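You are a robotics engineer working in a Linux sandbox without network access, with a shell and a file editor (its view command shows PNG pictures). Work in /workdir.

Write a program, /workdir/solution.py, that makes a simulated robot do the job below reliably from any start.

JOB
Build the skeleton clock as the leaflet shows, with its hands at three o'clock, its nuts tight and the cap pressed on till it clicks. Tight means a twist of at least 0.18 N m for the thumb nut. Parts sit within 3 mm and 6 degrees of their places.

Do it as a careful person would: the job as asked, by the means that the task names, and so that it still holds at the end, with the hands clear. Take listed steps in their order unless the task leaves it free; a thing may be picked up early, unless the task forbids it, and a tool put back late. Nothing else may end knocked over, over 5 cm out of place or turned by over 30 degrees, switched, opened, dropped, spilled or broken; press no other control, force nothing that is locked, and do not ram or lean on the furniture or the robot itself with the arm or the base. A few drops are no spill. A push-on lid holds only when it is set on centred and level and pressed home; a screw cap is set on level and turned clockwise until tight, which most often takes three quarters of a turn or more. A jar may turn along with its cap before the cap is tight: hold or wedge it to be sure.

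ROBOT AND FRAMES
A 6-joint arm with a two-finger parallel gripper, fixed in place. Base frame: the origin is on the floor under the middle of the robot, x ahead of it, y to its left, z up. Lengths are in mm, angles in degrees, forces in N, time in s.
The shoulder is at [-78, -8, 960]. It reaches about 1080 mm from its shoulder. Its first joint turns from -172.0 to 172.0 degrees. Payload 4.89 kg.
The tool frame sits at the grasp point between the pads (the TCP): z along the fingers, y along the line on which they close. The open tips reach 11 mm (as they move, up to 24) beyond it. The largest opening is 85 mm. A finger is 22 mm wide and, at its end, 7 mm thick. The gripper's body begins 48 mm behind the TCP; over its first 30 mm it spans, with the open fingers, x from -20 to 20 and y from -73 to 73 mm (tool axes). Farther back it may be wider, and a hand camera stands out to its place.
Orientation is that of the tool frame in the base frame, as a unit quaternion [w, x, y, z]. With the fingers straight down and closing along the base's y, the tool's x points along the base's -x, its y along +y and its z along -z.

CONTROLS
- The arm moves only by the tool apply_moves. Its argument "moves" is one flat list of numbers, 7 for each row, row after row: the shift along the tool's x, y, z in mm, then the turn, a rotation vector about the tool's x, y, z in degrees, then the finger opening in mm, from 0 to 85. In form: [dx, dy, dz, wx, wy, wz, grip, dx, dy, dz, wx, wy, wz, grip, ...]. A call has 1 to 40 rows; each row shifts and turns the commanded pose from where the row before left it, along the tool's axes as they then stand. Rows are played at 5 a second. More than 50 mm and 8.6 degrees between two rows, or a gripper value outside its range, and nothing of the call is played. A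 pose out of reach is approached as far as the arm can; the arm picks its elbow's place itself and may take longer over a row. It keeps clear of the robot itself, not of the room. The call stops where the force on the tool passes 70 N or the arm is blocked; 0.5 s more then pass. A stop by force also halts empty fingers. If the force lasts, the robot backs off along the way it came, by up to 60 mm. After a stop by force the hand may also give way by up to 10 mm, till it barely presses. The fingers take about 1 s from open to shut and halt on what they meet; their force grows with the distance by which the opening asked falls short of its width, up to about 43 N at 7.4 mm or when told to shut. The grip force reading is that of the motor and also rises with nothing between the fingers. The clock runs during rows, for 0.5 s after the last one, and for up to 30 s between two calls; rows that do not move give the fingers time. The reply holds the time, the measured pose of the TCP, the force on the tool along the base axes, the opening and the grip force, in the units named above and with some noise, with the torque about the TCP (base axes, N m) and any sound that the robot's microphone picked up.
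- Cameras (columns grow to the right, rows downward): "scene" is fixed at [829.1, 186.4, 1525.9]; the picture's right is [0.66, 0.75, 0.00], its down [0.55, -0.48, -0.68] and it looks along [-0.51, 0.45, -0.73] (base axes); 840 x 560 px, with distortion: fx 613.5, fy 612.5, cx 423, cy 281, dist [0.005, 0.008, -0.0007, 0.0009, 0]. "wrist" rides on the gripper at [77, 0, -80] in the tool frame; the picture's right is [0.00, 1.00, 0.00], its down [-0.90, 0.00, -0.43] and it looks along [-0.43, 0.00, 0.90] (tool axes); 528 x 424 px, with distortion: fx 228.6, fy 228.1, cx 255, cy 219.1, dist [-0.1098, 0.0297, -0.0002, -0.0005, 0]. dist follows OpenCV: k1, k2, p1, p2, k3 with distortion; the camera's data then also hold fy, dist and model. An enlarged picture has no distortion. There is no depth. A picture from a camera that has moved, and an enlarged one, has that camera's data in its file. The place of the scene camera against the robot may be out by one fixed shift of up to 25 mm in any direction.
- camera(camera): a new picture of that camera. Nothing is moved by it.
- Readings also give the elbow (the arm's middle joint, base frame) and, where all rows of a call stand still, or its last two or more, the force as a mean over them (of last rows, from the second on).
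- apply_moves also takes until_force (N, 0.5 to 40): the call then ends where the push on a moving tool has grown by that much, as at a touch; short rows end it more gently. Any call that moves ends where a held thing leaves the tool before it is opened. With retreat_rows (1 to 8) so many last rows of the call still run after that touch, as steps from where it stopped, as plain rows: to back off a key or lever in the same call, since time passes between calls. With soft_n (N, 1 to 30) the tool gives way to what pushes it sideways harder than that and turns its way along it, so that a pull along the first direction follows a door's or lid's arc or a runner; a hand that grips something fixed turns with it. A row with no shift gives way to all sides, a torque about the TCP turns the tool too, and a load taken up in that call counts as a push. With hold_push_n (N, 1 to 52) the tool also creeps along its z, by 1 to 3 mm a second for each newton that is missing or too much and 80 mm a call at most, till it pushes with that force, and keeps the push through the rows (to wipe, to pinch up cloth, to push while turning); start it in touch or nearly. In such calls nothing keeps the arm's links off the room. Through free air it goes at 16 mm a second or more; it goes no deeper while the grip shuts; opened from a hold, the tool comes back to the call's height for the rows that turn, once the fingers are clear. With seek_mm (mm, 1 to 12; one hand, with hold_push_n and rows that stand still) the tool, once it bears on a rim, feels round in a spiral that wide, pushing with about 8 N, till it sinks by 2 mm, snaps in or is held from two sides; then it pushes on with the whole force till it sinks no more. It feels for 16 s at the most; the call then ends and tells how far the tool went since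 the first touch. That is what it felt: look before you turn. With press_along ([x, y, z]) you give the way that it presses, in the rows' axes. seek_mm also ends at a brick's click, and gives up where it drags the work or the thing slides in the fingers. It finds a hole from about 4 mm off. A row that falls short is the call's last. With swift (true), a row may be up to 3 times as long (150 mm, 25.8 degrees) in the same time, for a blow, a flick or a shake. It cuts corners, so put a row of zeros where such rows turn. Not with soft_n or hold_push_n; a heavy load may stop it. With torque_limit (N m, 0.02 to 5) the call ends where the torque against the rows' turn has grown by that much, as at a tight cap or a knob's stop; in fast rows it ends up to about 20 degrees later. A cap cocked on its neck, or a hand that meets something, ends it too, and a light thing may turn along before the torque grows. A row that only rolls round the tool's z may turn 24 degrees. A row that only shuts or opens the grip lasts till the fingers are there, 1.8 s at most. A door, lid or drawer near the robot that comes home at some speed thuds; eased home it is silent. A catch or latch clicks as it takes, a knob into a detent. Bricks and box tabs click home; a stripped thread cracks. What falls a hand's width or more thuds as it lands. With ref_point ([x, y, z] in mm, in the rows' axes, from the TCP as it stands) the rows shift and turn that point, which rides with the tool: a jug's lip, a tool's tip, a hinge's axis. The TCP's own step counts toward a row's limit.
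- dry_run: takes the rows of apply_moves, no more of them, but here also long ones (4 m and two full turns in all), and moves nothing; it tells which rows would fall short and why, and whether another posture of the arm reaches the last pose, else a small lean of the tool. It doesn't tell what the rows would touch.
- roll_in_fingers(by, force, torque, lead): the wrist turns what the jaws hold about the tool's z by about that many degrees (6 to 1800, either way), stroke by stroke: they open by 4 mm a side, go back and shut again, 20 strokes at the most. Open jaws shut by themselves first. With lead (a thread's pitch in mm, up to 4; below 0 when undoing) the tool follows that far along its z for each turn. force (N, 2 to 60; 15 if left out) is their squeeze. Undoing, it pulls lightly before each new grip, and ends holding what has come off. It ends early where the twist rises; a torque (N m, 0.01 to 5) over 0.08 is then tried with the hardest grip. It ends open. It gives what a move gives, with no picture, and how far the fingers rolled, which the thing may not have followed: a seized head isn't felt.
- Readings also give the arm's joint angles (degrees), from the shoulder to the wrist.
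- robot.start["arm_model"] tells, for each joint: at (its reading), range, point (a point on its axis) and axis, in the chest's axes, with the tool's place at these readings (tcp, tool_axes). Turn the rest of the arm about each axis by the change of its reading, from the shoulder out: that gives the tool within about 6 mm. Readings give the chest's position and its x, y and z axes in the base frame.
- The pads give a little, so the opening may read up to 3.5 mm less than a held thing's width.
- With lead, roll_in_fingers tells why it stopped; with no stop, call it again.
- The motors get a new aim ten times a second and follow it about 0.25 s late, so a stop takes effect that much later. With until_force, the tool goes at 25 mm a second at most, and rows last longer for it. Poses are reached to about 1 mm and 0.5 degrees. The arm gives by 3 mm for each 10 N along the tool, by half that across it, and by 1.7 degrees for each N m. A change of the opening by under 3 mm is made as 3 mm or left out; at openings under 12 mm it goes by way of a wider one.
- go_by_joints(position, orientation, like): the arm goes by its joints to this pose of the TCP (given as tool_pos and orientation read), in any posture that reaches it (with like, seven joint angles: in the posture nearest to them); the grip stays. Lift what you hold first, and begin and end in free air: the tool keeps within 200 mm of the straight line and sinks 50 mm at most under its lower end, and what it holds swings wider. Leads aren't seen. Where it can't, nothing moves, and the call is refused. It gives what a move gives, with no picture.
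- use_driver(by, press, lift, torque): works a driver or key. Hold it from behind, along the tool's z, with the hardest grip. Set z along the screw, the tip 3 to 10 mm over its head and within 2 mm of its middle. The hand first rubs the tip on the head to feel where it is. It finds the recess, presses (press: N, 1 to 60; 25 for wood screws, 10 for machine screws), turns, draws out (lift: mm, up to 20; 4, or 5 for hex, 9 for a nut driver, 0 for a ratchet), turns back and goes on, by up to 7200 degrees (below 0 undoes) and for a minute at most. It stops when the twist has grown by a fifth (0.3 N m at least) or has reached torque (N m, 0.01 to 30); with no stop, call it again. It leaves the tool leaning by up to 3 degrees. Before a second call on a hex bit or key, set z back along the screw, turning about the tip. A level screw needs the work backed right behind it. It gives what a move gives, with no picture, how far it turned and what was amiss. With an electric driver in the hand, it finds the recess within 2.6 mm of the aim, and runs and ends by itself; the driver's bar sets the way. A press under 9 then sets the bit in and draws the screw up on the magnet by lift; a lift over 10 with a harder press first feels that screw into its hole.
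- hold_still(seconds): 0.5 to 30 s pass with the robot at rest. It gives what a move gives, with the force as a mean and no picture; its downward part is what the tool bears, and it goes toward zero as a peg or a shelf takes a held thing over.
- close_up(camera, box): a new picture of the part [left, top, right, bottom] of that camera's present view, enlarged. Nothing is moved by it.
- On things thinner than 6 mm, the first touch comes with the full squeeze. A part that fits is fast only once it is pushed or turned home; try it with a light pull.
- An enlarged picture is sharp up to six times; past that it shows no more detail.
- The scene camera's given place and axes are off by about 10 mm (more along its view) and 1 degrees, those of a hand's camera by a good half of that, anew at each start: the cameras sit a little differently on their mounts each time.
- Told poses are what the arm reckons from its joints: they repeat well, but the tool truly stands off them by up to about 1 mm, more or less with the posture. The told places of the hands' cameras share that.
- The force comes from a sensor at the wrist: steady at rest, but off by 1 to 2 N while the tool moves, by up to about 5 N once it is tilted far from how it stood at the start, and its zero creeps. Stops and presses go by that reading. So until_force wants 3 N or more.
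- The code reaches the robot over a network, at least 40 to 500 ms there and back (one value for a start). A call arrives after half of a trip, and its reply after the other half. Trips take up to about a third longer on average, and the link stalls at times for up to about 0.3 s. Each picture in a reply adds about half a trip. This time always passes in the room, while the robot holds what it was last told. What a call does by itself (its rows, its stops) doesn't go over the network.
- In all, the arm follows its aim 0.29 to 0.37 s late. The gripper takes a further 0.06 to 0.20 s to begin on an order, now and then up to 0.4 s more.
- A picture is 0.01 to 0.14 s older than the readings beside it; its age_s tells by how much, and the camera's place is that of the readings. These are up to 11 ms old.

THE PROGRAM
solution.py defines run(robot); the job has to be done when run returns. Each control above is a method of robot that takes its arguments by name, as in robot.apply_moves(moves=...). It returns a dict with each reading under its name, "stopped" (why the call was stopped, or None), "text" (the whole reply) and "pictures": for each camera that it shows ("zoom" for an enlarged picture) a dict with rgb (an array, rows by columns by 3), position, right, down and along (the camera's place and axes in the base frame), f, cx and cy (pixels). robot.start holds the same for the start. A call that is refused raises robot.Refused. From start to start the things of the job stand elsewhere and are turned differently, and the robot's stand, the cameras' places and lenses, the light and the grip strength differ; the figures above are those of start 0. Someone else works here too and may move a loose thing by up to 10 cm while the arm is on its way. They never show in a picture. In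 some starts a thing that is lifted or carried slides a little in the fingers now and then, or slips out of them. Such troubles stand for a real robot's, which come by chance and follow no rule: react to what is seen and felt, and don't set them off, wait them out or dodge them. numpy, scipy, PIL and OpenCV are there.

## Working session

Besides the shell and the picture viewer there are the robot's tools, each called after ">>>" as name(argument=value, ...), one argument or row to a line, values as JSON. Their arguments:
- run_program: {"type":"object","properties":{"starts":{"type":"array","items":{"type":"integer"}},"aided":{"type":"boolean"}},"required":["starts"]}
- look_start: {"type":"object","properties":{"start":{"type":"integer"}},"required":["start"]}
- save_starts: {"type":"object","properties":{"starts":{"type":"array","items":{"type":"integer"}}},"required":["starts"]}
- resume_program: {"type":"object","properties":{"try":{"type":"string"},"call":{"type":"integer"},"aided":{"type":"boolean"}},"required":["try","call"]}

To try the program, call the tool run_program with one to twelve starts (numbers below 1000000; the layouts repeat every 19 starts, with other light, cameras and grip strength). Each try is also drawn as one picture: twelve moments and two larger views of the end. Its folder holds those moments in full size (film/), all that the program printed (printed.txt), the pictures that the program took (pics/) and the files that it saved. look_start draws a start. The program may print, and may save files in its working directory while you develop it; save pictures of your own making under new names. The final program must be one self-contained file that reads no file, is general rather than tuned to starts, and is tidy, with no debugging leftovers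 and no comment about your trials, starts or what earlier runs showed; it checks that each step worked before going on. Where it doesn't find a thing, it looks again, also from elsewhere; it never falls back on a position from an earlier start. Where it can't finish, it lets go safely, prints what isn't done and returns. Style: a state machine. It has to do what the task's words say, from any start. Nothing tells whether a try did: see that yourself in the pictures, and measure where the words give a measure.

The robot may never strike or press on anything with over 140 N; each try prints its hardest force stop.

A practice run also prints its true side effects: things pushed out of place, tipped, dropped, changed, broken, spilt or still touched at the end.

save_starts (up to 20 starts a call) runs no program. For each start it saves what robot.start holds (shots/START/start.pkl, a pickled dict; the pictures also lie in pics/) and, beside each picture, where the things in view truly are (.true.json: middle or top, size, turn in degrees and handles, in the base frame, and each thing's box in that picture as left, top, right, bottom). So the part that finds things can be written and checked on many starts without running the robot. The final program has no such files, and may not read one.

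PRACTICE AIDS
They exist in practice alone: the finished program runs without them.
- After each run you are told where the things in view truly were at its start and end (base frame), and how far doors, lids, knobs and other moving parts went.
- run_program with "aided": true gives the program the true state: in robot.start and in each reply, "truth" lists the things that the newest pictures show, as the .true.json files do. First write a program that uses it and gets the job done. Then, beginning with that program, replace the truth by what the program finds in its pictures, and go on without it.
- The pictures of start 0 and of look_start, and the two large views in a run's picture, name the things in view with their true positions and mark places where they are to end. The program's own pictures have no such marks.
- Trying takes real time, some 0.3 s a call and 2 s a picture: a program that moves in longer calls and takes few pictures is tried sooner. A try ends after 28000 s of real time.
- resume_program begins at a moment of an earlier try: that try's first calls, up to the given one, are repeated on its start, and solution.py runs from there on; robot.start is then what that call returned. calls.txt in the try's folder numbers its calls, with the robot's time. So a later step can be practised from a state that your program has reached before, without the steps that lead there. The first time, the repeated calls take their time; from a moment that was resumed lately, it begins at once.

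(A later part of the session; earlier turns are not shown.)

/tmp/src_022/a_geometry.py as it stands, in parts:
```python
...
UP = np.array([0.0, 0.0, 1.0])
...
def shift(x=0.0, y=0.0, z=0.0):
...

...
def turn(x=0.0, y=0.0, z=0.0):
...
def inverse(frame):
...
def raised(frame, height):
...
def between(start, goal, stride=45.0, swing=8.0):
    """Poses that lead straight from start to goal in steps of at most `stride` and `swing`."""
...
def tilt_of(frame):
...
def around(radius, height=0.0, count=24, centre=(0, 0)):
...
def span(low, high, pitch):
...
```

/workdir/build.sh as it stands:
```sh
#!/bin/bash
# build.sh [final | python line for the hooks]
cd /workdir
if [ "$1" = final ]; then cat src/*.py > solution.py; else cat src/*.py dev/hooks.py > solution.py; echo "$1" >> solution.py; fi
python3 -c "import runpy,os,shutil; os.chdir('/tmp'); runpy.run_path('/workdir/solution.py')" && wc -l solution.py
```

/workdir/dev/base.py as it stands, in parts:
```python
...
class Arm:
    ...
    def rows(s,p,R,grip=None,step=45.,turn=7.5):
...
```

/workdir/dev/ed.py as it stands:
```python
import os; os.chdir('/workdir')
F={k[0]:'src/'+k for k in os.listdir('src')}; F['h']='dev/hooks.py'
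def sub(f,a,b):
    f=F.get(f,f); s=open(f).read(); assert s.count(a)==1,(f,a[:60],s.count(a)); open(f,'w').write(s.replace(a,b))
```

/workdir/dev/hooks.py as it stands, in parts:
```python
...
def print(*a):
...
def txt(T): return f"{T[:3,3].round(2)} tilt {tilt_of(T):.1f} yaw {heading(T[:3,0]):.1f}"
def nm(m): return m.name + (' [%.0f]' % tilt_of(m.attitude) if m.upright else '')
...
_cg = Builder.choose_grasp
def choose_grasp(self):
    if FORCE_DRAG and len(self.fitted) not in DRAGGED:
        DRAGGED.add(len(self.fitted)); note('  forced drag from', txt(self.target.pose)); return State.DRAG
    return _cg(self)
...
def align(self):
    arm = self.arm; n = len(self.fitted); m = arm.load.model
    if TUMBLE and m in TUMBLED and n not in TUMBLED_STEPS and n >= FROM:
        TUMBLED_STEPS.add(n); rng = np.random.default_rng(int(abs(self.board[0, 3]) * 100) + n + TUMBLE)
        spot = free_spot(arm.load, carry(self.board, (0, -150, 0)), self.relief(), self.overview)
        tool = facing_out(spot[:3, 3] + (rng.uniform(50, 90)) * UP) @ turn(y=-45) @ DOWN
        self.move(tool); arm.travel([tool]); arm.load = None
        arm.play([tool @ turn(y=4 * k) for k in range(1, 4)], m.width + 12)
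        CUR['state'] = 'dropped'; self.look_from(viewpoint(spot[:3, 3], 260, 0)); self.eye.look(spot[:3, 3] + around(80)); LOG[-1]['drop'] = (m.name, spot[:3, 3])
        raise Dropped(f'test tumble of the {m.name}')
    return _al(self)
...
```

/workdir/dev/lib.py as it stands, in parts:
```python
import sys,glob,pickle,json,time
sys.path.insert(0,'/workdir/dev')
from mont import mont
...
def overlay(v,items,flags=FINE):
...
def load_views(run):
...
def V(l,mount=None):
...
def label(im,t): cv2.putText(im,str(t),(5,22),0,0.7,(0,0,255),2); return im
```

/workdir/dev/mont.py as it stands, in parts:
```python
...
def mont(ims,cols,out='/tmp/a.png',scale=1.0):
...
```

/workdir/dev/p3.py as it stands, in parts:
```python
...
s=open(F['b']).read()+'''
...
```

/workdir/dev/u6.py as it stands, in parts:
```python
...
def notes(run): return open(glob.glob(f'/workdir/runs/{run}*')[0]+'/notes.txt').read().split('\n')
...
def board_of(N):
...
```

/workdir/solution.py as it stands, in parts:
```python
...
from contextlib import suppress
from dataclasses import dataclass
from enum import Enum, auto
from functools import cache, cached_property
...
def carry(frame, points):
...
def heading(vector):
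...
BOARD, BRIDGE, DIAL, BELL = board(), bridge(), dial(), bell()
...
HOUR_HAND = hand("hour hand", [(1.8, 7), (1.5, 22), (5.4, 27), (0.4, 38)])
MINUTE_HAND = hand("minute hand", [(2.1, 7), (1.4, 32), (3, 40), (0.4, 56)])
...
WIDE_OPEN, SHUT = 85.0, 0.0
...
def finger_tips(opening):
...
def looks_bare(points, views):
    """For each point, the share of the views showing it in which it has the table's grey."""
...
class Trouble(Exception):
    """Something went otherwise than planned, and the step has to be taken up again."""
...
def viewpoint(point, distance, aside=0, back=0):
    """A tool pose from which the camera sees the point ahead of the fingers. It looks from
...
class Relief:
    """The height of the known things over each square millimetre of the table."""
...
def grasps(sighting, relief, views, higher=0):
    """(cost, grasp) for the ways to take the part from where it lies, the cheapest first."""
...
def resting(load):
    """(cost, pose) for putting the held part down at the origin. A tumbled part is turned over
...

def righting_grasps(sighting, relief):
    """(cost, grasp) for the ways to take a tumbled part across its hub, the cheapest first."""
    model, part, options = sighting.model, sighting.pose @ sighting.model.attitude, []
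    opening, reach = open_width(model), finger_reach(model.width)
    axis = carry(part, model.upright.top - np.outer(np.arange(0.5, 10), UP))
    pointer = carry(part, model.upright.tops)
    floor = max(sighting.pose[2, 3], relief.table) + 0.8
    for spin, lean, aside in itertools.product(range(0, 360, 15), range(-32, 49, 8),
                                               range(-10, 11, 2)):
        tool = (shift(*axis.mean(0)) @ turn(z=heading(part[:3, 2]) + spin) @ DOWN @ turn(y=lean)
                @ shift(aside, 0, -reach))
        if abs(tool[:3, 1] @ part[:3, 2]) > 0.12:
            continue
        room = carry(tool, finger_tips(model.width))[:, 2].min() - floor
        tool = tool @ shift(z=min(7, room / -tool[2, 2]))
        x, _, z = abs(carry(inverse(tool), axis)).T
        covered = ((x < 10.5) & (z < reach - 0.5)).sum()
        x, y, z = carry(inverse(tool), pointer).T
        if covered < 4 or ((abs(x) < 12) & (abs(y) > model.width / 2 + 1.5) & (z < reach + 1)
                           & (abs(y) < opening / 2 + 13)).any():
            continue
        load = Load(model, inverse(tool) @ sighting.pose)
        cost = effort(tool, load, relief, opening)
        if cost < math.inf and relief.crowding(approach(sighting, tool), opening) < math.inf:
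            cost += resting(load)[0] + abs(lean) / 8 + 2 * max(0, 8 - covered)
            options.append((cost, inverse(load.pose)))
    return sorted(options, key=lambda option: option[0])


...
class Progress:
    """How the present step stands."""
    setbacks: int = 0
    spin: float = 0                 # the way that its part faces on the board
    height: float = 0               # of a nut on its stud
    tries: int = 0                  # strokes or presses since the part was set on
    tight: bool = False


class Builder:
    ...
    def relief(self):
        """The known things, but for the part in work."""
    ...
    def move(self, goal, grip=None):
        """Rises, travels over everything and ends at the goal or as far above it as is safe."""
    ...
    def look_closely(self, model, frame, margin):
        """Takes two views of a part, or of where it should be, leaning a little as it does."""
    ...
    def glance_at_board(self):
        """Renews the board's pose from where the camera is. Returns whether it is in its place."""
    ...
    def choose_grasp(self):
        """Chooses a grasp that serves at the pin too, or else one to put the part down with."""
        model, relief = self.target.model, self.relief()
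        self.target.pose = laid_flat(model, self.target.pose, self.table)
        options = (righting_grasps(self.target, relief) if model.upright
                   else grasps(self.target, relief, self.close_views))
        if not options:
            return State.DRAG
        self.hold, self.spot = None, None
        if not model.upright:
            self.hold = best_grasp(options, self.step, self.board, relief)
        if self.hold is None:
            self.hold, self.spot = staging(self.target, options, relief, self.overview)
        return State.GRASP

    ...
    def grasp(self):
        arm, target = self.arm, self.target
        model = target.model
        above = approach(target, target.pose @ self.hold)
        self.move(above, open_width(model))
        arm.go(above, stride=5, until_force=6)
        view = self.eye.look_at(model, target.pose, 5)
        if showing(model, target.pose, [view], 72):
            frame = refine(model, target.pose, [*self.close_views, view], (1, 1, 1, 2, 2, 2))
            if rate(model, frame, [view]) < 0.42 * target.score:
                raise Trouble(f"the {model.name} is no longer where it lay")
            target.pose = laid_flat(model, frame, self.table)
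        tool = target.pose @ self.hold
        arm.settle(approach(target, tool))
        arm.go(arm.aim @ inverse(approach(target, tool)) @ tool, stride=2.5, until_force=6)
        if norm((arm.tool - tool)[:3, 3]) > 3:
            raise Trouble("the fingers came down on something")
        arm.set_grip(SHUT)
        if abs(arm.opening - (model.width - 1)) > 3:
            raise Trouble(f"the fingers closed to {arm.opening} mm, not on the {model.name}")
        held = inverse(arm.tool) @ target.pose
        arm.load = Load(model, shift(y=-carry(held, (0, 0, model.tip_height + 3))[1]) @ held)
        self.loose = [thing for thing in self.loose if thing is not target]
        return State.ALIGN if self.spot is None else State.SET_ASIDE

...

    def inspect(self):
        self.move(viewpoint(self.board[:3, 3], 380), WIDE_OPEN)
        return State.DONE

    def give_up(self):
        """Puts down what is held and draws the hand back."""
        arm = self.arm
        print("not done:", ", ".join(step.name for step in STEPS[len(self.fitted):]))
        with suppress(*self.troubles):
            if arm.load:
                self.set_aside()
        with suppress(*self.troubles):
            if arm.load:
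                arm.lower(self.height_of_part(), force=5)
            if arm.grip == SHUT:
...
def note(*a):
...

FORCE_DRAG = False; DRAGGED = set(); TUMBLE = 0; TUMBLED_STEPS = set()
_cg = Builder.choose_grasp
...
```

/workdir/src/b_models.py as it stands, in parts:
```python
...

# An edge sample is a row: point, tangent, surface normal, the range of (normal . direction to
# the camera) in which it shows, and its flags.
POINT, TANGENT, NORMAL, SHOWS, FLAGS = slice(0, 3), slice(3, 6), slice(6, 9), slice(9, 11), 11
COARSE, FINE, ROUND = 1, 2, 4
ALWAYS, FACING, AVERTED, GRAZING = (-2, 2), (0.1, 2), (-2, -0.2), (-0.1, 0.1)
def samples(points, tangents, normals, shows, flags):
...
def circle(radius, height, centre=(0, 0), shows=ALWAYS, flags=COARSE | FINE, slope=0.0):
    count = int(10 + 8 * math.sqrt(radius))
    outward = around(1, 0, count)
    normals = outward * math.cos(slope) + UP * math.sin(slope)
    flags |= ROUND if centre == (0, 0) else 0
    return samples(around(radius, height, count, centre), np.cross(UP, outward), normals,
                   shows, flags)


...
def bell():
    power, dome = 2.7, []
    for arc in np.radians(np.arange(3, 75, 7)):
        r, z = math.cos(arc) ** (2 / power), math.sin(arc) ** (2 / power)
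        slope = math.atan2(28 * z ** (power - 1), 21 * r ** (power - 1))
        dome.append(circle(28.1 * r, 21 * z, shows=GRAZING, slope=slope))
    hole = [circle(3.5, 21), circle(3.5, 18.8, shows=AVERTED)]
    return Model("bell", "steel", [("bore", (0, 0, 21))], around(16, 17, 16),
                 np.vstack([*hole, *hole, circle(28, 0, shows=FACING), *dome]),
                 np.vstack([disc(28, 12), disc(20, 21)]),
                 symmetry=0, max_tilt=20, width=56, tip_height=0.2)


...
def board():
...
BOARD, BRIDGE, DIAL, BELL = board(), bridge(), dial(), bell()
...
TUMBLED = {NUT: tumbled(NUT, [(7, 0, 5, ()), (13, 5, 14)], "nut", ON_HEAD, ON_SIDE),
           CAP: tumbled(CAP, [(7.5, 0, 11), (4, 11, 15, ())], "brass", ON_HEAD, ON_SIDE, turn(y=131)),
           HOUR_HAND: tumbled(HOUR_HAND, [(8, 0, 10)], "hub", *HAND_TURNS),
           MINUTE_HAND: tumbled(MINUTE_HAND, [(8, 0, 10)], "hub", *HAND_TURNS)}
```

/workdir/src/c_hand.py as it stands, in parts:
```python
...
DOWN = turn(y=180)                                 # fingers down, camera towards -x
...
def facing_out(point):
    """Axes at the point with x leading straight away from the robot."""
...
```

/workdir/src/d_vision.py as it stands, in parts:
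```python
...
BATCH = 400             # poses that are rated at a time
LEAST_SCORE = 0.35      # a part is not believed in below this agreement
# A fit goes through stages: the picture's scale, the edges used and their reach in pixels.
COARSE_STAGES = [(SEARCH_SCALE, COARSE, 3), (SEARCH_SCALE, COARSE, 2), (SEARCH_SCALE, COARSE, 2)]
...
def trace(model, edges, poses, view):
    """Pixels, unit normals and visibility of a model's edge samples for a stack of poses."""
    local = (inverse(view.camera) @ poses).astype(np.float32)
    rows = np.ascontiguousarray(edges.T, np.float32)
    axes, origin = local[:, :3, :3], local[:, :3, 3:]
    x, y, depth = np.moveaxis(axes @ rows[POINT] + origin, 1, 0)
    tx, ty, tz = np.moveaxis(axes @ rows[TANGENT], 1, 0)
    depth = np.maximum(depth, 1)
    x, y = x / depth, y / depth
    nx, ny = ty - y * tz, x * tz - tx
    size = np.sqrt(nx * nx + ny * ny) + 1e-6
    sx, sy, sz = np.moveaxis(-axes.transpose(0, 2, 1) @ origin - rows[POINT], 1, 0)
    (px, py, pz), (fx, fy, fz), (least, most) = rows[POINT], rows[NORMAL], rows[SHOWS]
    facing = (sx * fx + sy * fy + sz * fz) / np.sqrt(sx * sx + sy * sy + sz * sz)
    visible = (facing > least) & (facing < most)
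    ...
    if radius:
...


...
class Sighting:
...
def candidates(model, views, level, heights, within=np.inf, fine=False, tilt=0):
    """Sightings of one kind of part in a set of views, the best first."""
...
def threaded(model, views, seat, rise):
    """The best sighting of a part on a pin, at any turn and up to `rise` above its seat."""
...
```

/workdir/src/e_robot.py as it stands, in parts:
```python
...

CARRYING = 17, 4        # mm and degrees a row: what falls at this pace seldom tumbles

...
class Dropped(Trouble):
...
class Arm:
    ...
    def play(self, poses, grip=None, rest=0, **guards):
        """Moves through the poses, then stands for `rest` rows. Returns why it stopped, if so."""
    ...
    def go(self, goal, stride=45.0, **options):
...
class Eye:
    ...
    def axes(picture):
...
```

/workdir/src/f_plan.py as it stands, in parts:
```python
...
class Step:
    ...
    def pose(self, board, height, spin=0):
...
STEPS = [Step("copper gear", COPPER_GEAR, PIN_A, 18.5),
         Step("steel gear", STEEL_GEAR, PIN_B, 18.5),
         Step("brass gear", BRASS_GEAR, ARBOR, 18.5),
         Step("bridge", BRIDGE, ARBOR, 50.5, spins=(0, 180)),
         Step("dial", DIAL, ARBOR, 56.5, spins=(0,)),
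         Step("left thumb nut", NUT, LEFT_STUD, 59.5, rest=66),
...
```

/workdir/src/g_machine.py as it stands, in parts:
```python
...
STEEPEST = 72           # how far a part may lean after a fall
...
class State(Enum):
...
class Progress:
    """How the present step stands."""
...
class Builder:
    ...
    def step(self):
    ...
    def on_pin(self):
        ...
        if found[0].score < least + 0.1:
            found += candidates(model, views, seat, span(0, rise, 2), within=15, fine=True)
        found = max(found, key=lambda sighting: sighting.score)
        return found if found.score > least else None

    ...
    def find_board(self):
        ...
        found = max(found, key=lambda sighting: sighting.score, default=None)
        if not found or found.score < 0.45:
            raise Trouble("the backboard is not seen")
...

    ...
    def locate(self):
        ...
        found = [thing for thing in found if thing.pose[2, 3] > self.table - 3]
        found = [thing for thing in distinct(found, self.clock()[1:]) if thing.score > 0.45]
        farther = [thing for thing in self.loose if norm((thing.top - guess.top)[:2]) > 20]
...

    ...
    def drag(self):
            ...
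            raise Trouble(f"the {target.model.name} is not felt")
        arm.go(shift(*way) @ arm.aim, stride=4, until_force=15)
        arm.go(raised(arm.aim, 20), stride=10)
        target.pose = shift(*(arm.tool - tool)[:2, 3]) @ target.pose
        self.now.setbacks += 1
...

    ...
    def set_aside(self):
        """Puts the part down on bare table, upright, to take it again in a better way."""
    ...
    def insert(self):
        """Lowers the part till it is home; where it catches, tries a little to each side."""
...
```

View /tmp/a.png

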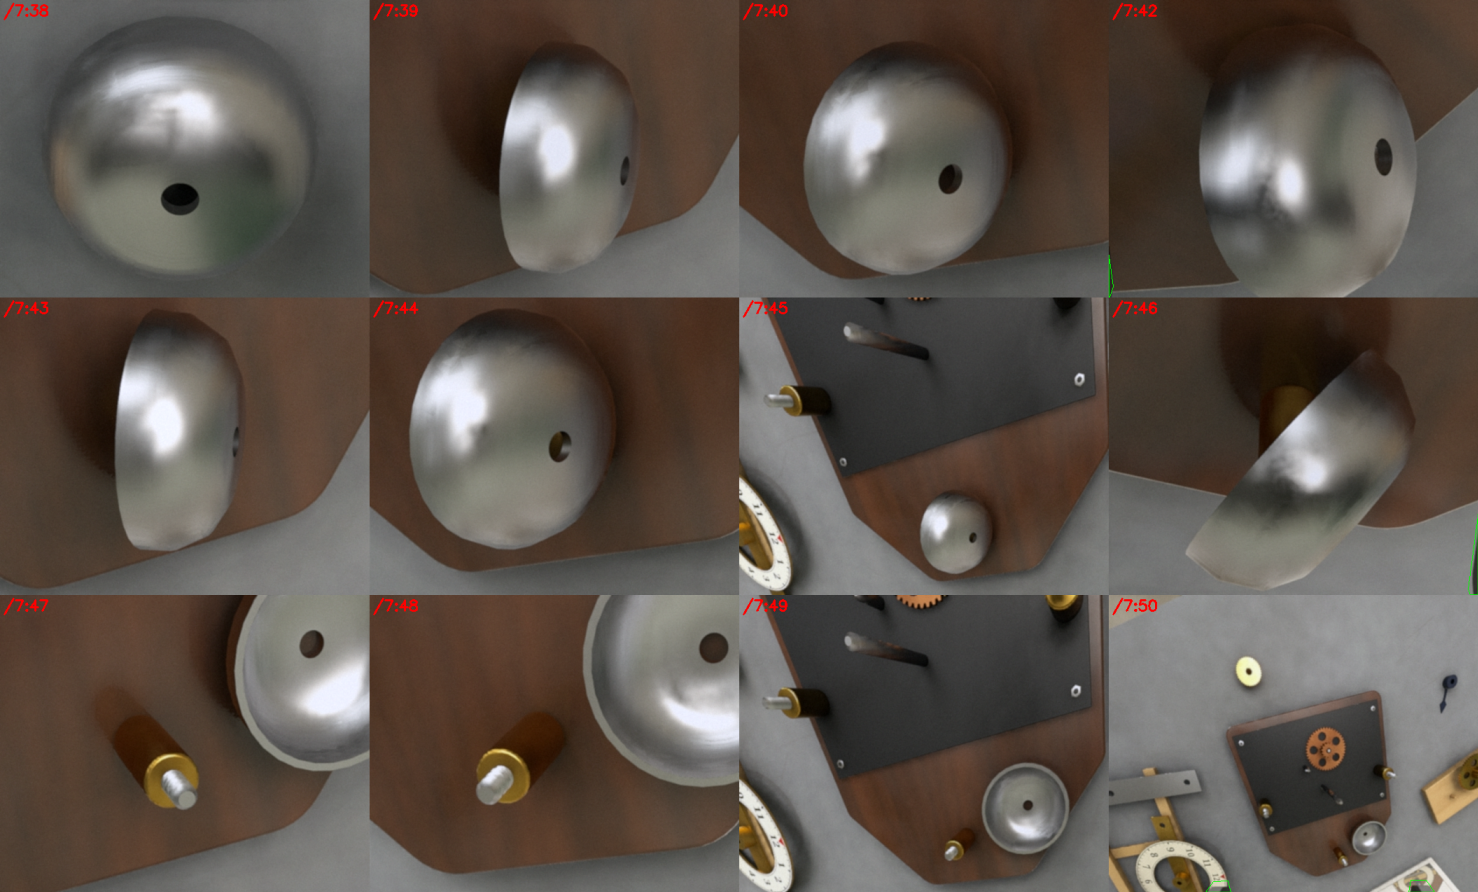

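```bash
cd /workdir/dev && cat > /tmp/e.py <<'E'
import sys; sys.path.insert(0,'/workdir/dev')
from ed import *
sub('b','''# An edge sample is a row: point, tangent, surface normal, the range of (normal . direction to
# the camera) in which it shows, and its flags.
''','''# An edge sample is a row: point, tangent, surface normal, the range of (normal . direction to
# the camera) in which it shows, and its flags. On a smooth face it has no tangent of its own.
''')
sub('b','''    return samples(around(radius, height, count, centre), np.cross(UP, outward), normals,
                   shows, flags)
''','''    tangents = np.cross(UP, outward) * (shows is not GRAZING)
    return samples(around(radius, height, count, centre), tangents, normals, shows, flags)
''')
sub('b','np.arange(3, 75, 7)','np.arange(3, 88, 7)')
sub('d','''    nx, ny = ty - y * tz, x * tz - tx
''','''    nx, ny = ty - y * tz, x * tz - tx
    smooth = ~rows[TANGENT].any(0)
    nx[:, smooth], ny[:, smooth] = np.moveaxis(axes[:, :2] @ rows[NORMAL, smooth], 1, 0)
''')
sub('g','''            found += candidates(model, views, seat, span(0, rise, 2), within=15, fine=True)
        found = max(found, key=lambda sighting: sighting.score)
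''','''            askew = candidates(model, views, seat, span(0, rise, 2), 15, fine=True, tilt=STEEPEST)
            found += [thing for thing in askew if thing.score > SURE_SCORE]
        found = max(found, key=lambda sighting: sighting.score)
''')
sub('g','if thing.score > 0.45]','if thing.score > SURE_SCORE]')
sub('g','found.score < 0.45:','found.score < SURE_SCORE:')
sub('d','''LEAST_SCORE = 0.35      # a part is not believed in below this agreement
''','''LEAST_SCORE = 0.35      # a part is not believed in below this agreement,
SURE_SCORE = 0.45       # and not reached for below this
''')
sub('g','''        arm.go(shift(*way) @ arm.aim, stride=4, until_force=15)
        arm.go(raised(arm.aim, 20), stride=10)
''','''        push = dict(hold_push_n=7, press_along=[-float(part) for part in arm.aim[2, :3]])
        arm.play([arm.aim] * 6 + between(arm.aim, shift(*way) @ arm.aim, stride=3), **push)
        arm.aim = arm.tool
        arm.go(raised(arm.aim, 20), stride=10)
''')
sub('e','CARRYING = 17, 4        # mm and degrees a row: what falls at this pace seldom tumbles','CARRYING = 26, 6        # mm and degrees a row with a part in the fingers')
E
python3 /tmp/e.py; cat > w8.py <<'E'
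from u6 import *
run='024_start7'; L=load_views(run); B=board_of(notes(run)); st=STEPS[7]; seat=st.pose(B,st.seat); ims=[]
for pics in ((39,40),(43,44),(47,48)):
    vs=[V(L[i]) for i in pics]; t=time.time()
    th=threaded(BELL,vs,seat,31); c=candidates(BELL,vs,seat,span(0,31,2),15,fine=True,tilt=72)
    print(pics,'threaded %.2f'%th.score,[('%.2f'%s.score,txt(inverse(seat)@s.pose)) for s in c[:3]],time.time()-t)
    ims+=[overlay(v,[(s.model,s.pose) for s in c[:1]]) for v in vs]
vs=[V(L[i]) for i in (36,37)]; c=candidates(BELL,vs,shift(-139,731,740),span(0,21,3),40,fine=True); print([('%.2f'%s.score,txt(s.pose)) for s in c[:3]])
ims+=[overlay(v,[(s.model,s.pose) for s in c[:1]]) for v in vs]
mont(ims,4,scale=0.7)
E
python3 w8.py
```

```text
(39, 40) threaded 0.15 [('0.76', '[ 3.62 -1.17  7.55] tilt 53.6 yaw 3.8'), ('0.76', '[ 3.62 -1.18  7.58] tilt 53.7 yaw 3.7'), ('0.40', '[5.19 1.66 1.27] tilt 20.0 yaw -0.2')] 0.35415196418762207
(43, 44) threaded 0.14 [('0.67', '[ 8.07 -9.2   8.77] tilt 58.9 yaw 10.2'), ('0.38', '[ 5.45 -6.78  3.65] tilt 15.7 yaw -0.6'), ('0.23', '[ 2.22 -8.45 13.3 ] tilt 28.6 yaw -3.9')] 0.31928157806396484
(47, 48) threaded 0.00 [('0.28', '[-42.25 -12.19  12.09] tilt 50.1 yaw -11.8'), ('0.19', '[-32.03 -23.55  11.79] tilt 25.3 yaw -2.7'), ('0.00', '[-25.5  -25.75  33.89] tilt 72.0 yaw -12.9')] 0.22588515281677246
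[('0.74', '[-139.43  731.75  740.08] tilt 0.6 yaw -0.1'), ('0.74', '[-139.43  731.75  740.08] tilt 0.6 yaw -0.0'), ('0.23', '[-144.49  725.26  753.43] tilt 20.8 yaw -1.9')]
```

View /tmp/a.png

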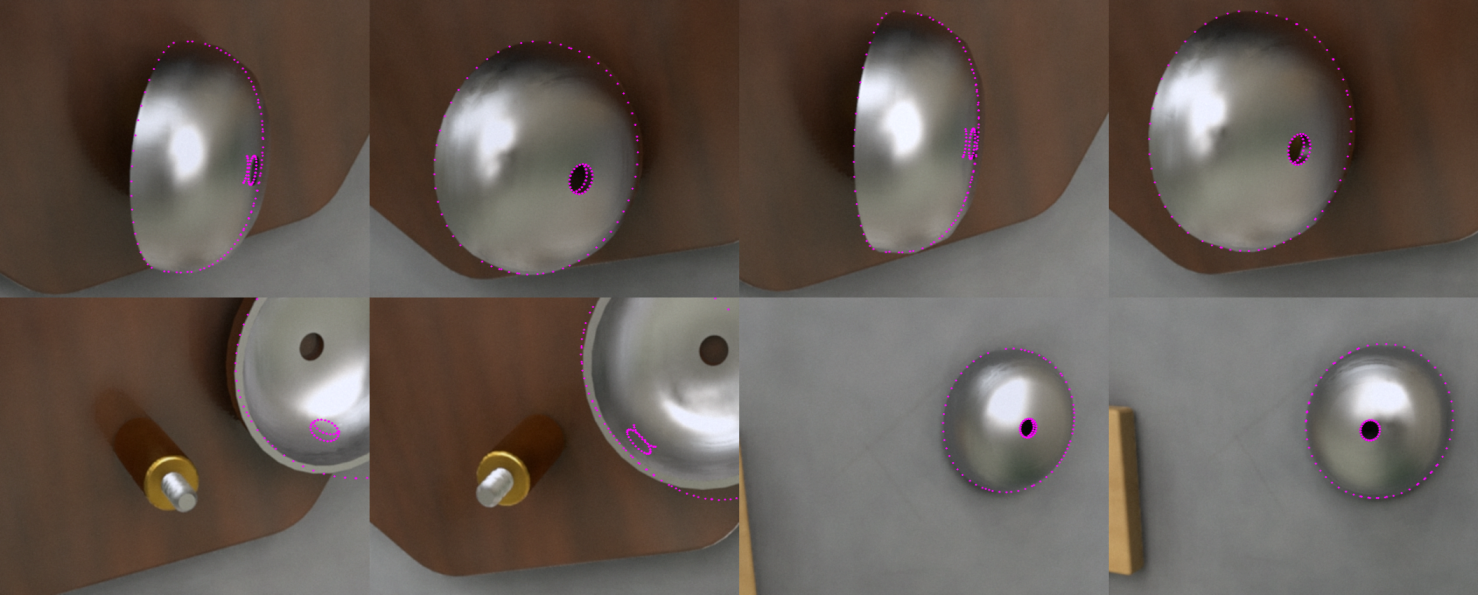

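```bash
cd /workdir/dev && cat > /tmp/e.py <<'E'
import sys; sys.path.insert(0,'/workdir/dev')
from ed import *
sub('h','''    if TUMBLE and m in TUMBLED and n not in TUMBLED_STEPS and n >= FROM:
        TUMBLED_STEPS.add(n); rng = np.random.default_rng(int(abs(self.board[0, 3]) * 100) + n + TUMBLE)
''','''    k = sum(s[0] == n for s in TUMBLED_STEPS)
    if TUMBLE and k: print('upright in hand after', self.now.setbacks); self.now.setbacks = 0
    if TUMBLE and k == TUMBLE:
        self.set_aside(); self.loose.pop(0); self.fitted.append(self.step.pose(np.eye(4), self.step.seat)); self.now = Progress()
        return State.LOCATE if len(self.fitted) < len(STEPS) else State.INSPECT
    if TUMBLE and m in TUMBLED:
        TUMBLED_STEPS.add((n, k)); rng = np.random.default_rng(int(abs(self.board[0, 3]) * 100) + 10 * n + k)
''')
sub('h',"arm.play([tool @ turn(y=4 * k) for k in range(1, 4)], m.width + 12)","w = rng.choice([-1, 1]) * rng.uniform(0, 20); arm.play([tool @ shift(y=w * k) @ turn(y=4 * k) for k in range(1, 4)], m.width + 12)")
sub('h',"        raise Dropped(f'test tumble of the {m.name}')","        self.loose.insert(0, Sighting(m, pose(position=spot[:3, 3]))); return State.LOCATE")
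sub('h',"tool = facing_out(spot[:3, 3] + (rng.uniform(50, 90)) * UP) @ turn(y=-45) @ DOWN","tool = facing_out(spot[:3, 3] + (rng.uniform(60, 100)) * UP) @ turn(y=-rng.uniform(45, 75)) @ DOWN")
sub('h',"def choose_grasp(self):\n","def choose_grasp(self):\n    if TUMBLE: print(nm(self.target.model), '%.2f tilt %.0f' % (self.target.score, tilt_of(self.target.pose)))\n")
E
python3 /tmp/e.py; cd ..; ./build.sh "FORCE_DRAG=True; TUMBLE=2; ONLY=[8,9,10,11]"
```

```text
2163 solution.py
```

>>> run_program(
  starts=[1,41],
)

```text
start 1: the program ran to its end; ended at 1859 s after 914 calls; force stops 0; side effects: none; picture: runs/025_start1/film.png
truly, at the start (base frame, mm): clock backboard middle [740.0, 366.0, 790.0], turned -37.0 degrees; copper gear middle [571.0, 472.0, 748.0], turned 47.0 degrees; steel gear middle [670.0, 532.0, 765.0], turned -128.0 degrees; brass gear middle [638.0, 640.0, 756.0], turned 79.0 degrees; steel bridge middle [877.0, 153.0, 755.0], turned -41.0 degrees; clock dial middle [993.0, 245.0, 757.0], turned -123.0 degrees; hour hand middle [538.0, 394.0, 745.0], turned -95.0 degrees; minute hand middle [503.0, 327.0, 745.0], turned -32.0 degrees; clock bell middle [374.0, 559.0, 750.0], turned -67.0 degrees; thumb nut middle [657.0, 169.0, 747.0], turned 65.0 degrees; thumb nut middle [769.0, 164.0, 747.0], turned 117.0 degrees; thumb nut middle [848.0, 104.0, 747.0], turned 146.0 degrees; brass cap middle [470.0, 539.0, 747.0], turned 78.0 degrees
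truly, at the end (base frame, mm): 
123 thumb nut 0.86 tilt 1
149 thumb nut 0.86 tilt 2
161 GRASP: the fingers came down on something
235 thumb nut 0.86 tilt 1
265 thumb nut 0.85 tilt 1
278 upright in hand after 3
281 ALIGN: the thumb nut slipped out of the fingers
355 thumb nut 0.85 tilt 1
366 GRASP: the fingers came down on something
440 thumb nut 0.86 tilt 1
454 upright in hand after 4
474 hour hand 0.75 tilt 0
501 hour hand 0.75 tilt 1
536 hour hand 0.75 tilt 0
550 upright in hand after 1
566 hour hand 0.59 tilt 1
573 GRASP: the hour hand is no longer where it lay
652 hour hand [180] 0.73 tilt 1
695 hour hand [180] 0.70 tilt 1
720 SET_ASIDE: the hour hand slipped out of the fingers
800 hour hand [180] 0.65 tilt 17
840 hour hand [180] 0.65 tilt 0
884 hour hand [90] 0.55 tilt 3
918 hour hand 0.76 tilt 0
935 upright in hand after 8
962 minute hand 0.79 tilt 0
989 minute hand 0.79 tilt 0
1026 minute hand 0.79 tilt 1
1040 upright in hand after 1
1059 minute hand 0.73 tilt 0
1074 upright in hand after 0
1097 cap 0.79 tilt 0
1123 cap 0.77 tilt 0
1155 cap 0.47 tilt 9
1169 upright in hand after 1
1185 cap [131] 0.66 tilt 3
1199 GRASP: the fingers came down on something
1269 cap [131] 0.60 tilt 3
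1283 GRASP: the fingers came down on something
1352 cap [131] 0.69 tilt 9
1363 GRASP: the fingers came down on something
1432 cap [131] 0.66 tilt 9
1446 GRASP: the fingers came down on something
1516 cap [131] 0.68 tilt 17
1527 GRASP: the fingers came down on something
1596 cap [131] 0.67 tilt 9
1609 GRASP: the fingers came down on something
1678 cap [131] 0.67 tilt 9
1689 GRASP: the fingers came down on something
1758 cap [131] 0.66 tilt 10
1772 GRASP: the fingers came down on something
1843 cap [131] 0.68 tilt 1
1856 GRASP: the fingers came down on something
1856 not done: cap
end 1858 s, real 1200 s, cpu 241, 489 MB, steps 3

start 41: the program ran to its end; ended at 1582 s after 814 calls; force stops 0; side effects: none; picture: runs/025_start41/film.png
truly, at the start (base frame, mm): clock backboard middle [353.0, 671.0, 790.0], turned 1.0 degrees; copper gear middle [48.0, 560.0, 748.0], turned -27.0 degrees; steel gear middle [188.0, 870.0, 751.0], turned -175.0 degrees; brass gear middle [-18.0, 698.0, 755.0], turned -63.0 degrees; steel bridge middle [670.0, 658.0, 755.0], turned 13.0 degrees; clock dial middle [665.0, 848.0, 758.0], turned -30.0 degrees; hour hand middle [168.0, 677.0, 745.0], turned 49.0 degrees; minute hand middle [176.0, 518.0, 745.0], turned -72.0 degrees; clock bell middle [73.0, 889.0, 750.0], turned 41.0 degrees; thumb nut middle [496.0, 645.0, 747.0], turned -40.0 degrees; thumb nut middle [652.0, 581.0, 747.0], turned 57.0 degrees; thumb nut middle [565.0, 544.0, 747.0], turned 76.0 degrees; brass cap middle [65.0, 718.0, 747.0], turned 19.0 degrees
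truly, at the end (base frame, mm): clock backboard middle [353.0, 671.0, 790.0], turned 1.0 degrees; copper gear middle [48.0, 560.0, 748.0], turned -27.0 degrees; steel gear middle [188.0, 870.0, 751.0], turned -175.0 degrees; brass gear middle [-18.0, 698.0, 755.0], turned -63.0 degrees; steel bridge middle [669.0, 658.0, 755.0], turned 12.0 degrees; clock dial middle [667.0, 860.0, 751.0], turned -2.0 degrees; hour hand middle [613.0, 564.0, 745.0], turned 34.0 degrees; minute hand middle [206.0, 635.0, 745.0], turned 13.0 degrees; clock bell middle [73.0, 889.0, 750.0], turned 41.0 degrees; thumb nut middle [146.0, 622.0, 747.0], turned -173.0 degrees; thumb nut middle [198.0, 647.0, 747.0], turned -112.0 degrees; thumb nut middle [514.0, 585.0, 747.0], turned 18.0 degrees; brass cap middle [553.0, 572.0, 747.0], turned 106.0 degrees; leaflet middle [302.0, 1062.0, 873.0], turned -1.0 degrees; peg board middle [67.0, 780.0, 752.0], turned 0.0 degrees
116 thumb nut 0.85 tilt 1
141 thumb nut 0.86 tilt 2
180 thumb nut 0.85 tilt 2
194 upright in hand after 1.5
220 thumb nut 0.86 tilt 2
233 upright in hand after 0.5
256 hour hand 0.74 tilt 0
281 hour hand 0.76 tilt 0
296 GRASP: the fingers came down on something
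368 hour hand 0.76 tilt 0
383 GRASP: the fingers came down on something
455 hour hand 0.76 tilt 0
497 SEARCH_CLOCK: the hour hand is not seen
576 hour hand 0.73 tilt 0
591 upright in hand after 7.5
608 hour hand [180] 0.67 tilt 1
646 hour hand [180] 0.70 tilt 0
685 hour hand [90] 0.66 tilt 0
722 hour hand 0.74 tilt 0
732 upright in hand after 3
752 minute hand 0.80 tilt 0
777 minute hand 0.79 tilt 0
828 minute hand 0.75 tilt 0
841 upright in hand after 1.5
878 minute hand [90] 0.61 tilt 2
890 GRASP: the fingers came down on something
967 minute hand 0.60 tilt 1
981 upright in hand after 2.5
1005 cap 0.75 tilt 0
1031 cap 0.77 tilt 0
1076 cap 0.46 tilt 23
1087 GRASP: the fingers closed to 25.0 mm, not on the cap
1159 cap [180] 0.49 tilt 17
1176 GRASP: the fingers closed to 19.9 mm, not on the cap
1245 cap [180] 0.48 tilt 15
1259 GRASP: the fingers came down on something
1336 cap [180] 0.48 tilt 10
1347 GRASP: the fingers closed to 19.1 mm, not on the cap
1419 cap [180] 0.49 tilt 8
1438 GRASP: the fingers closed to 18.7 mm, not on the cap
1505 cap [180] 0.46 tilt 15
1518 GRASP: the fingers came down on something
1580 not done: cap
end 1582 s, real 1065 s, cpu 235, 405 MB, steps 3
```

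```bash
cd /workdir/dev && for r in 1 41; do grep -B7 "came down" ../runs/025_start$r/notes.txt | grep -E "choose_g   |grasp       z|came down" | cut -c1-175 | head -21; echo; done; grep -E "forced|drag  " ../runs/025_start1/notes.txt | cut -c1-170 | head -12
```

```text
  148.9 choose_g    thumb nut [841.62 141.57 740.18] tilt 0.0 yaw -0.0 0.86 lean 0 posture [685.  37.] spot None
  154.6 grasp       z 68.0 F [0.  0.  0.9] Tz -0.02 w 37.6   
  156.3 grasp       z 48.1 F [0.8 1.4 0.6] Tz 0.02 w 37.6   
  157.7 grasp       z 48.3 F [-0.3  0.9  0.8] Tz 0.0 w 37.6   
  158.7 grasp       z 48.5 F [-0.4  0.7  0.8] Tz 0.01 w 37.6   
  160.6 grasp       z 40.5 F [ 0.1 -0.3  1.4] Tz 0.0 w 37.6  stopped in row 6: the force on the tool changed by as much as was aske 
  160.6 grasp    >> GRASP: the fingers came down on something
  355.0 choose_g    thumb nut [841.64 141.51 740.18] tilt 0.0 yaw 0.2 0.85 lean 0 posture [685.  48.] spot None
  360.4 grasp       z 67.5 F [-0.7  0.1  0.9] Tz -0.01 w 38.4   
  362.1 grasp       z 47.6 F [-0.1 -0.2  1.2] Tz 0.0 w 38.0   
  363.4 grasp       z 48.0 F [0.  0.2 1.1] Tz 0.0 w 38.4   
  365.5 grasp       z 40.4 F [-0.9  0.5  1.8] Tz 0.0 w 38.0  stopped in row 7: the force on the tool changed by as much as was aske 
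  365.5 grasp    >> GRASP: the fingers came down on something
 1191.2 grasp       z 68.3 F [ 0.5  0.6 -0.2] Tz -0.01 w 27.6   
 1192.8 grasp       z 50.4 F [0.5 0.2 0.4] Tz 0.01 w 27.6   
 1194.2 grasp       z 50.7 F [-0.3 -0.1 -0.7] Tz 0.02 w 27.6   
 1195.4 grasp       z 50.4 F [ 0.6  0.3 -0.9] Tz 0.02 w 27.6   
 1196.4 grasp       z 50.7 F [-0.1  0.4 -0.5] Tz 0.01 w 27.6   
 1199.1 grasp       z 33.5 F [0.7 0.  0.8] Tz 0.01 w 27.6  stopped in row 10: the force on the tool changed by as much as was ask 
 1199.1 grasp    >> GRASP: the fingers came down on something
 1275.4 grasp       z 68.4 F [-0.2  0.6  1.1] Tz 0.01 w 28.3   

  288.7 grasp       z 67.7 F [0.4 0.3 0.1] Tz 0.02 w 29.2   
  290.4 grasp       z 44.7 F [-0.3  0.3  0.3] Tz 0.03 w 29.2   
  291.4 grasp       z 44.6 F [ 0.2 -0.1  0.2] Tz 0.02 w 29.2   
  292.4 grasp       z 44.8 F [-0.1 -0.2  0.3] Tz 0.02 w 29.2   
  293.3 grasp       z 44.9 F [-0.2  0.4 -0.1] Tz 0.02 w 29.2   
  295.5 grasp       z 31.0 F [-0.4  0.3  0.2] Tz 0.02 w 29.2  stopped in row 7: the force on the tool changed by as much as was aske 
  295.5 grasp    >> GRASP: the fingers came down on something
  375.9 grasp       z 67.1 F [0.  0.4 0.2] Tz 0.01 w 28.9   
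  377.6 grasp       z 44.2 F [0.2 0.3 0.5] Tz 0.02 w 28.9   
  378.6 grasp       z 44.2 F [ 0.  -0.2  0.4] Tz 0.02 w 28.9   
  379.6 grasp       z 44.2 F [-0.4  0.   0.1] Tz 0.02 w 28.9   
  380.5 grasp       z 45.1 F [ 0.   0.4 -0.3] Tz 0.01 w 28.9   
  382.9 grasp       z 31.3 F [ 0.3 -0.1  0.6] Tz 0.02 w 28.9  stopped in row 8: the force on the tool changed by as much as was aske 
  382.9 grasp    >> GRASP: the fingers came down on something
  883.2 grasp       z 70.3 F [-0.3  0.3  0.5] Tz 0.04 w 28.9   
  884.9 grasp       z 50.3 F [-0.7 -0.2  0.5] Tz 0.07 w 28.9   
  885.9 grasp       z 50.1 F [-0.6 -0.4  0.1] Tz 0.07 w 28.9   
  886.9 grasp       z 51.1 F [-0.5 -0.9  0.1] Tz 0.06 w 28.9   
  887.8 grasp       z 50.2 F [-0.3 -0.3  0.5] Tz 0.04 w 28.9   
  890.0 grasp       z 37.9 F [-0.2  0.   2. ] Tz 0.06 w 28.9  stopped in row 8: the force on the tool changed by as much as was aske 
  890.0 grasp    >> GRASP: the fingers came down on something

  123.3 locate     forced drag from [847.93 103.56 740.06] tilt 1.3 yaw -0.0
  123.3 drag     -- bell's thumb nut pic 26
  133.7 drag        z 37.6 F [-0.5  0.8  1.4] Tz 0.02 w 0.0  stopped in row 10: the force on the tool changed by as much as was ask 
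  473.6 locate     forced drag from [523.51 395.16 739.68] tilt 0.5 yaw -95.6
  473.6 drag     -- hour hand at three pic 93
  486.8 drag        z 33.7 F [ 0.3 -0.4  0.5] Tz 0.01 w 0.0  stopped in row 10: the force on the tool changed by as much as was ask 
  962.5 locate     forced drag from [490.21 306.97 740.8 ] tilt 0.3 yaw -31.8
  962.5 drag     -- minute hand at twelve pic 157
  975.3 drag        z 33.4 F [ 0.5 -0.4  0. ] Tz 0.01 w 0.0  stopped in row 10: the force on the tool changed by as much as was ask 
 1096.7 locate     forced drag from [469.63 538.92 740.05] tilt 0.1 yaw 0.0
 1096.7 drag     -- cap pic 171
 1109.3 drag        z 38.6 F [0.9 0.5 0.4] Tz 0.01 w 0.0  stopped in row 9: the force on the tool changed by as much as was aske 
```

```bash
cd /workdir/dev && cat > w9.py <<'E'
from u6 import *
ims=[]
for run in ('025_start1','025_start41'):
    L=load_views(run); N=notes(run); k=0
    for i,l in enumerate(N):
        if 'GRASP: the fingers' in l:
            pic=int([x for x in N[:i] if 'grasp    --' in x][-1].split()[-1]); k+=1
            if k<=(4 if run[-2:]=='t1' else 6):
                for p in (pic-1,pic): ims.append(label(overlay(V(L[p]),[]),f'{run[-2:]}:{p} t{l.split()[0]}'))
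mont(ims,5,scale=0.58)
E
python3 w9.py
```

```text
(no output)
```

View /tmp/a.png

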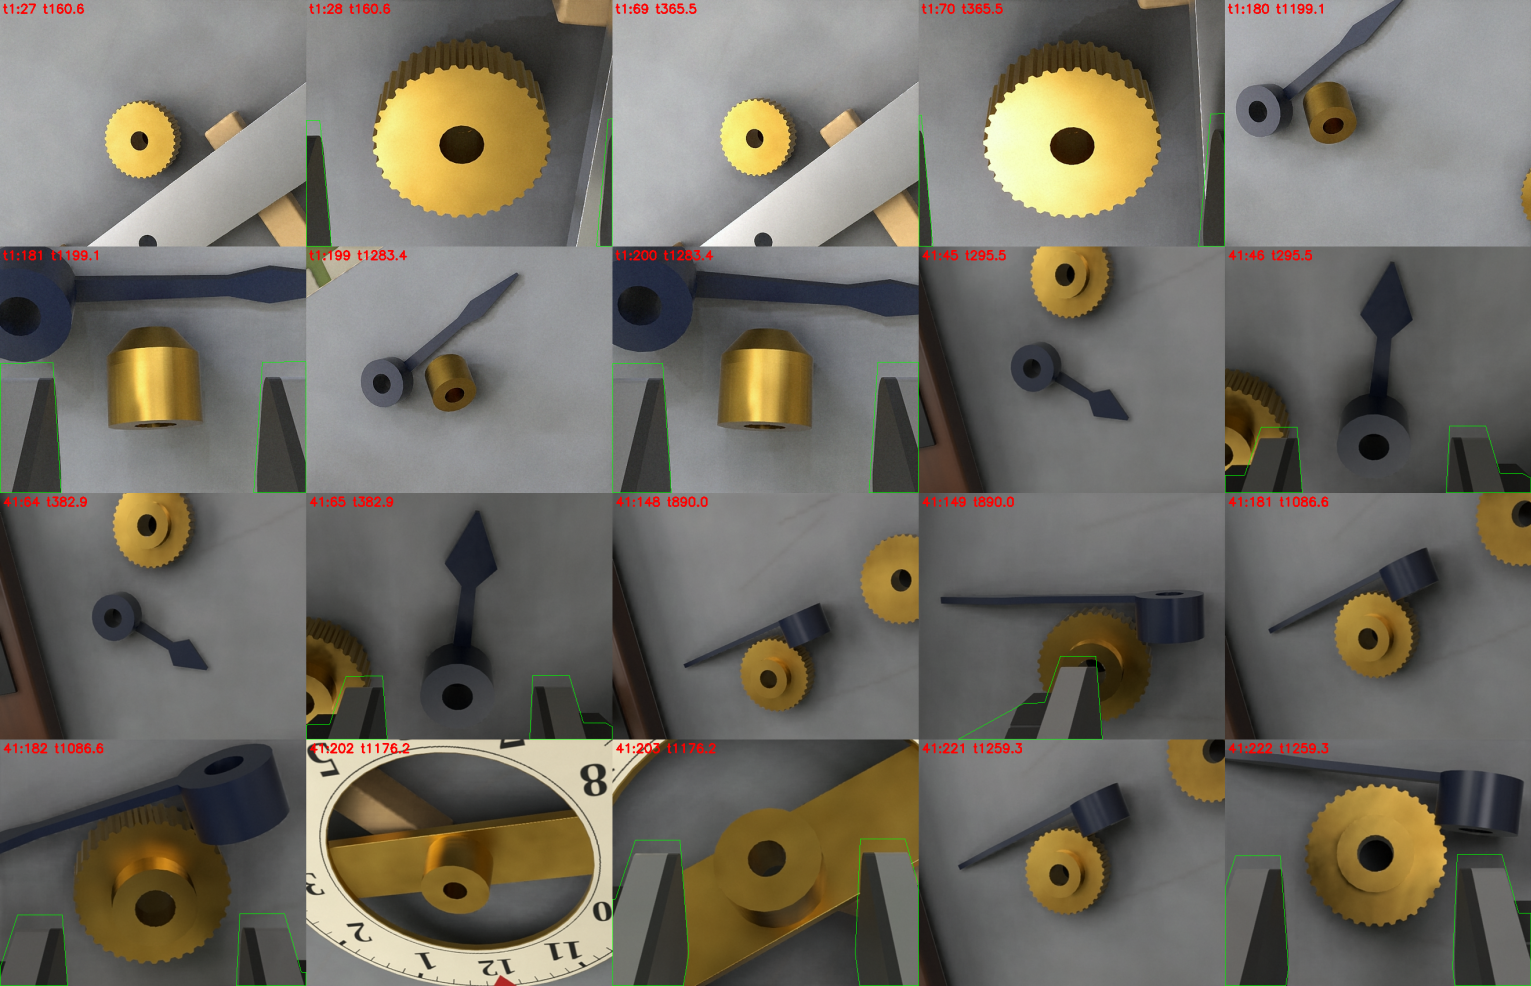

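```bash
cd /workdir/dev && cat > /tmp/e.py <<'E'
import sys; sys.path.insert(0,'/workdir/dev')
from ed import *
sub('a','from dataclasses import dataclass\n','from dataclasses import dataclass, field\n')
sub('g','''    tight: bool = False
''','''    tight: bool = False
    snags: list = field(default_factory=list)       # where the finger tips have met something
''')
sub('g','''        options = (righting_grasps(self.target, relief) if model.upright
                   else grasps(self.target, relief, self.close_views))
''','''        felt = Relief(self.table, np.vstack([relief.points, *self.now.snags]))
        options = (righting_grasps if model.upright else grasps)(self.target, felt, self.close_views)
''')
sub('g','''            raise Trouble("the fingers came down on something")
''','''            self.now.snags.append(carry(arm.tool, finger_tips(arm.opening)))
            raise Trouble("the fingers came down on something")
''')
sub('f','def righting_grasps(sighting, relief):','def righting_grasps(sighting, relief, views):')
sub('f','''            cost += resting(load)[0] + abs(lean) / 8 + 2 * max(0, 8 - covered)
''','''            cost += resting(load)[0] + abs(lean) / 8 + 2 * max(0, 8 - covered)
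            cost += 12 * np.mean(looks_bare(carry(tool, finger_tips(opening)), views) == 0)
''')
sub('g','''    def inspect(self):
        self.move(viewpoint(self.board[:3, 3], 380), WIDE_OPEN)
        return State.DONE
''','''    def inspect(self):
        """Looks whether the hands still tell the time, and draws the hand back."""
        with suppress(*self.troubles):
            views = self.look_closely(DIAL, self.board @ shift(z=70), 5)
            self.glance_at_board()
            for step in STEPS:
                if step.model in (HOUR_HAND, MINUTE_HAND):
                    seat = step.pose(self.board, step.seat, step.spins[0])
                    found = threaded(step.model, views, seat, 1)
                    if abs(heading((inverse(seat) @ found.pose)[:3, 0])) > 6:
                        print("not done:", step.name)
            self.move(viewpoint(self.board[:3, 3], 380), WIDE_OPEN)
        return State.DONE
''')
sub('h',"FORCE_DRAG = False;","_th = threaded\ndef threaded(model, views, seat, rise):\n    f = _th(model, views, seat, rise)\n    if CUR['state'] == 'inspect': note('  final', model.name, txt(inverse(seat) @ f.pose), '%.2f' % f.score)\n    return f\nFORCE_DRAG = False;")
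E
python3 /tmp/e.py; cd ..; ./build.sh final; python3 -m pyflakes solution.py; awk 'length>100{print FILENAME": "FNR}' src/*.py; ./build.sh ""
```

```text
2052 solution.py
src/b_models.py: 233
src/g_machine.py: 313
2181 solution.py
python3.13: No module named pyflakes
```

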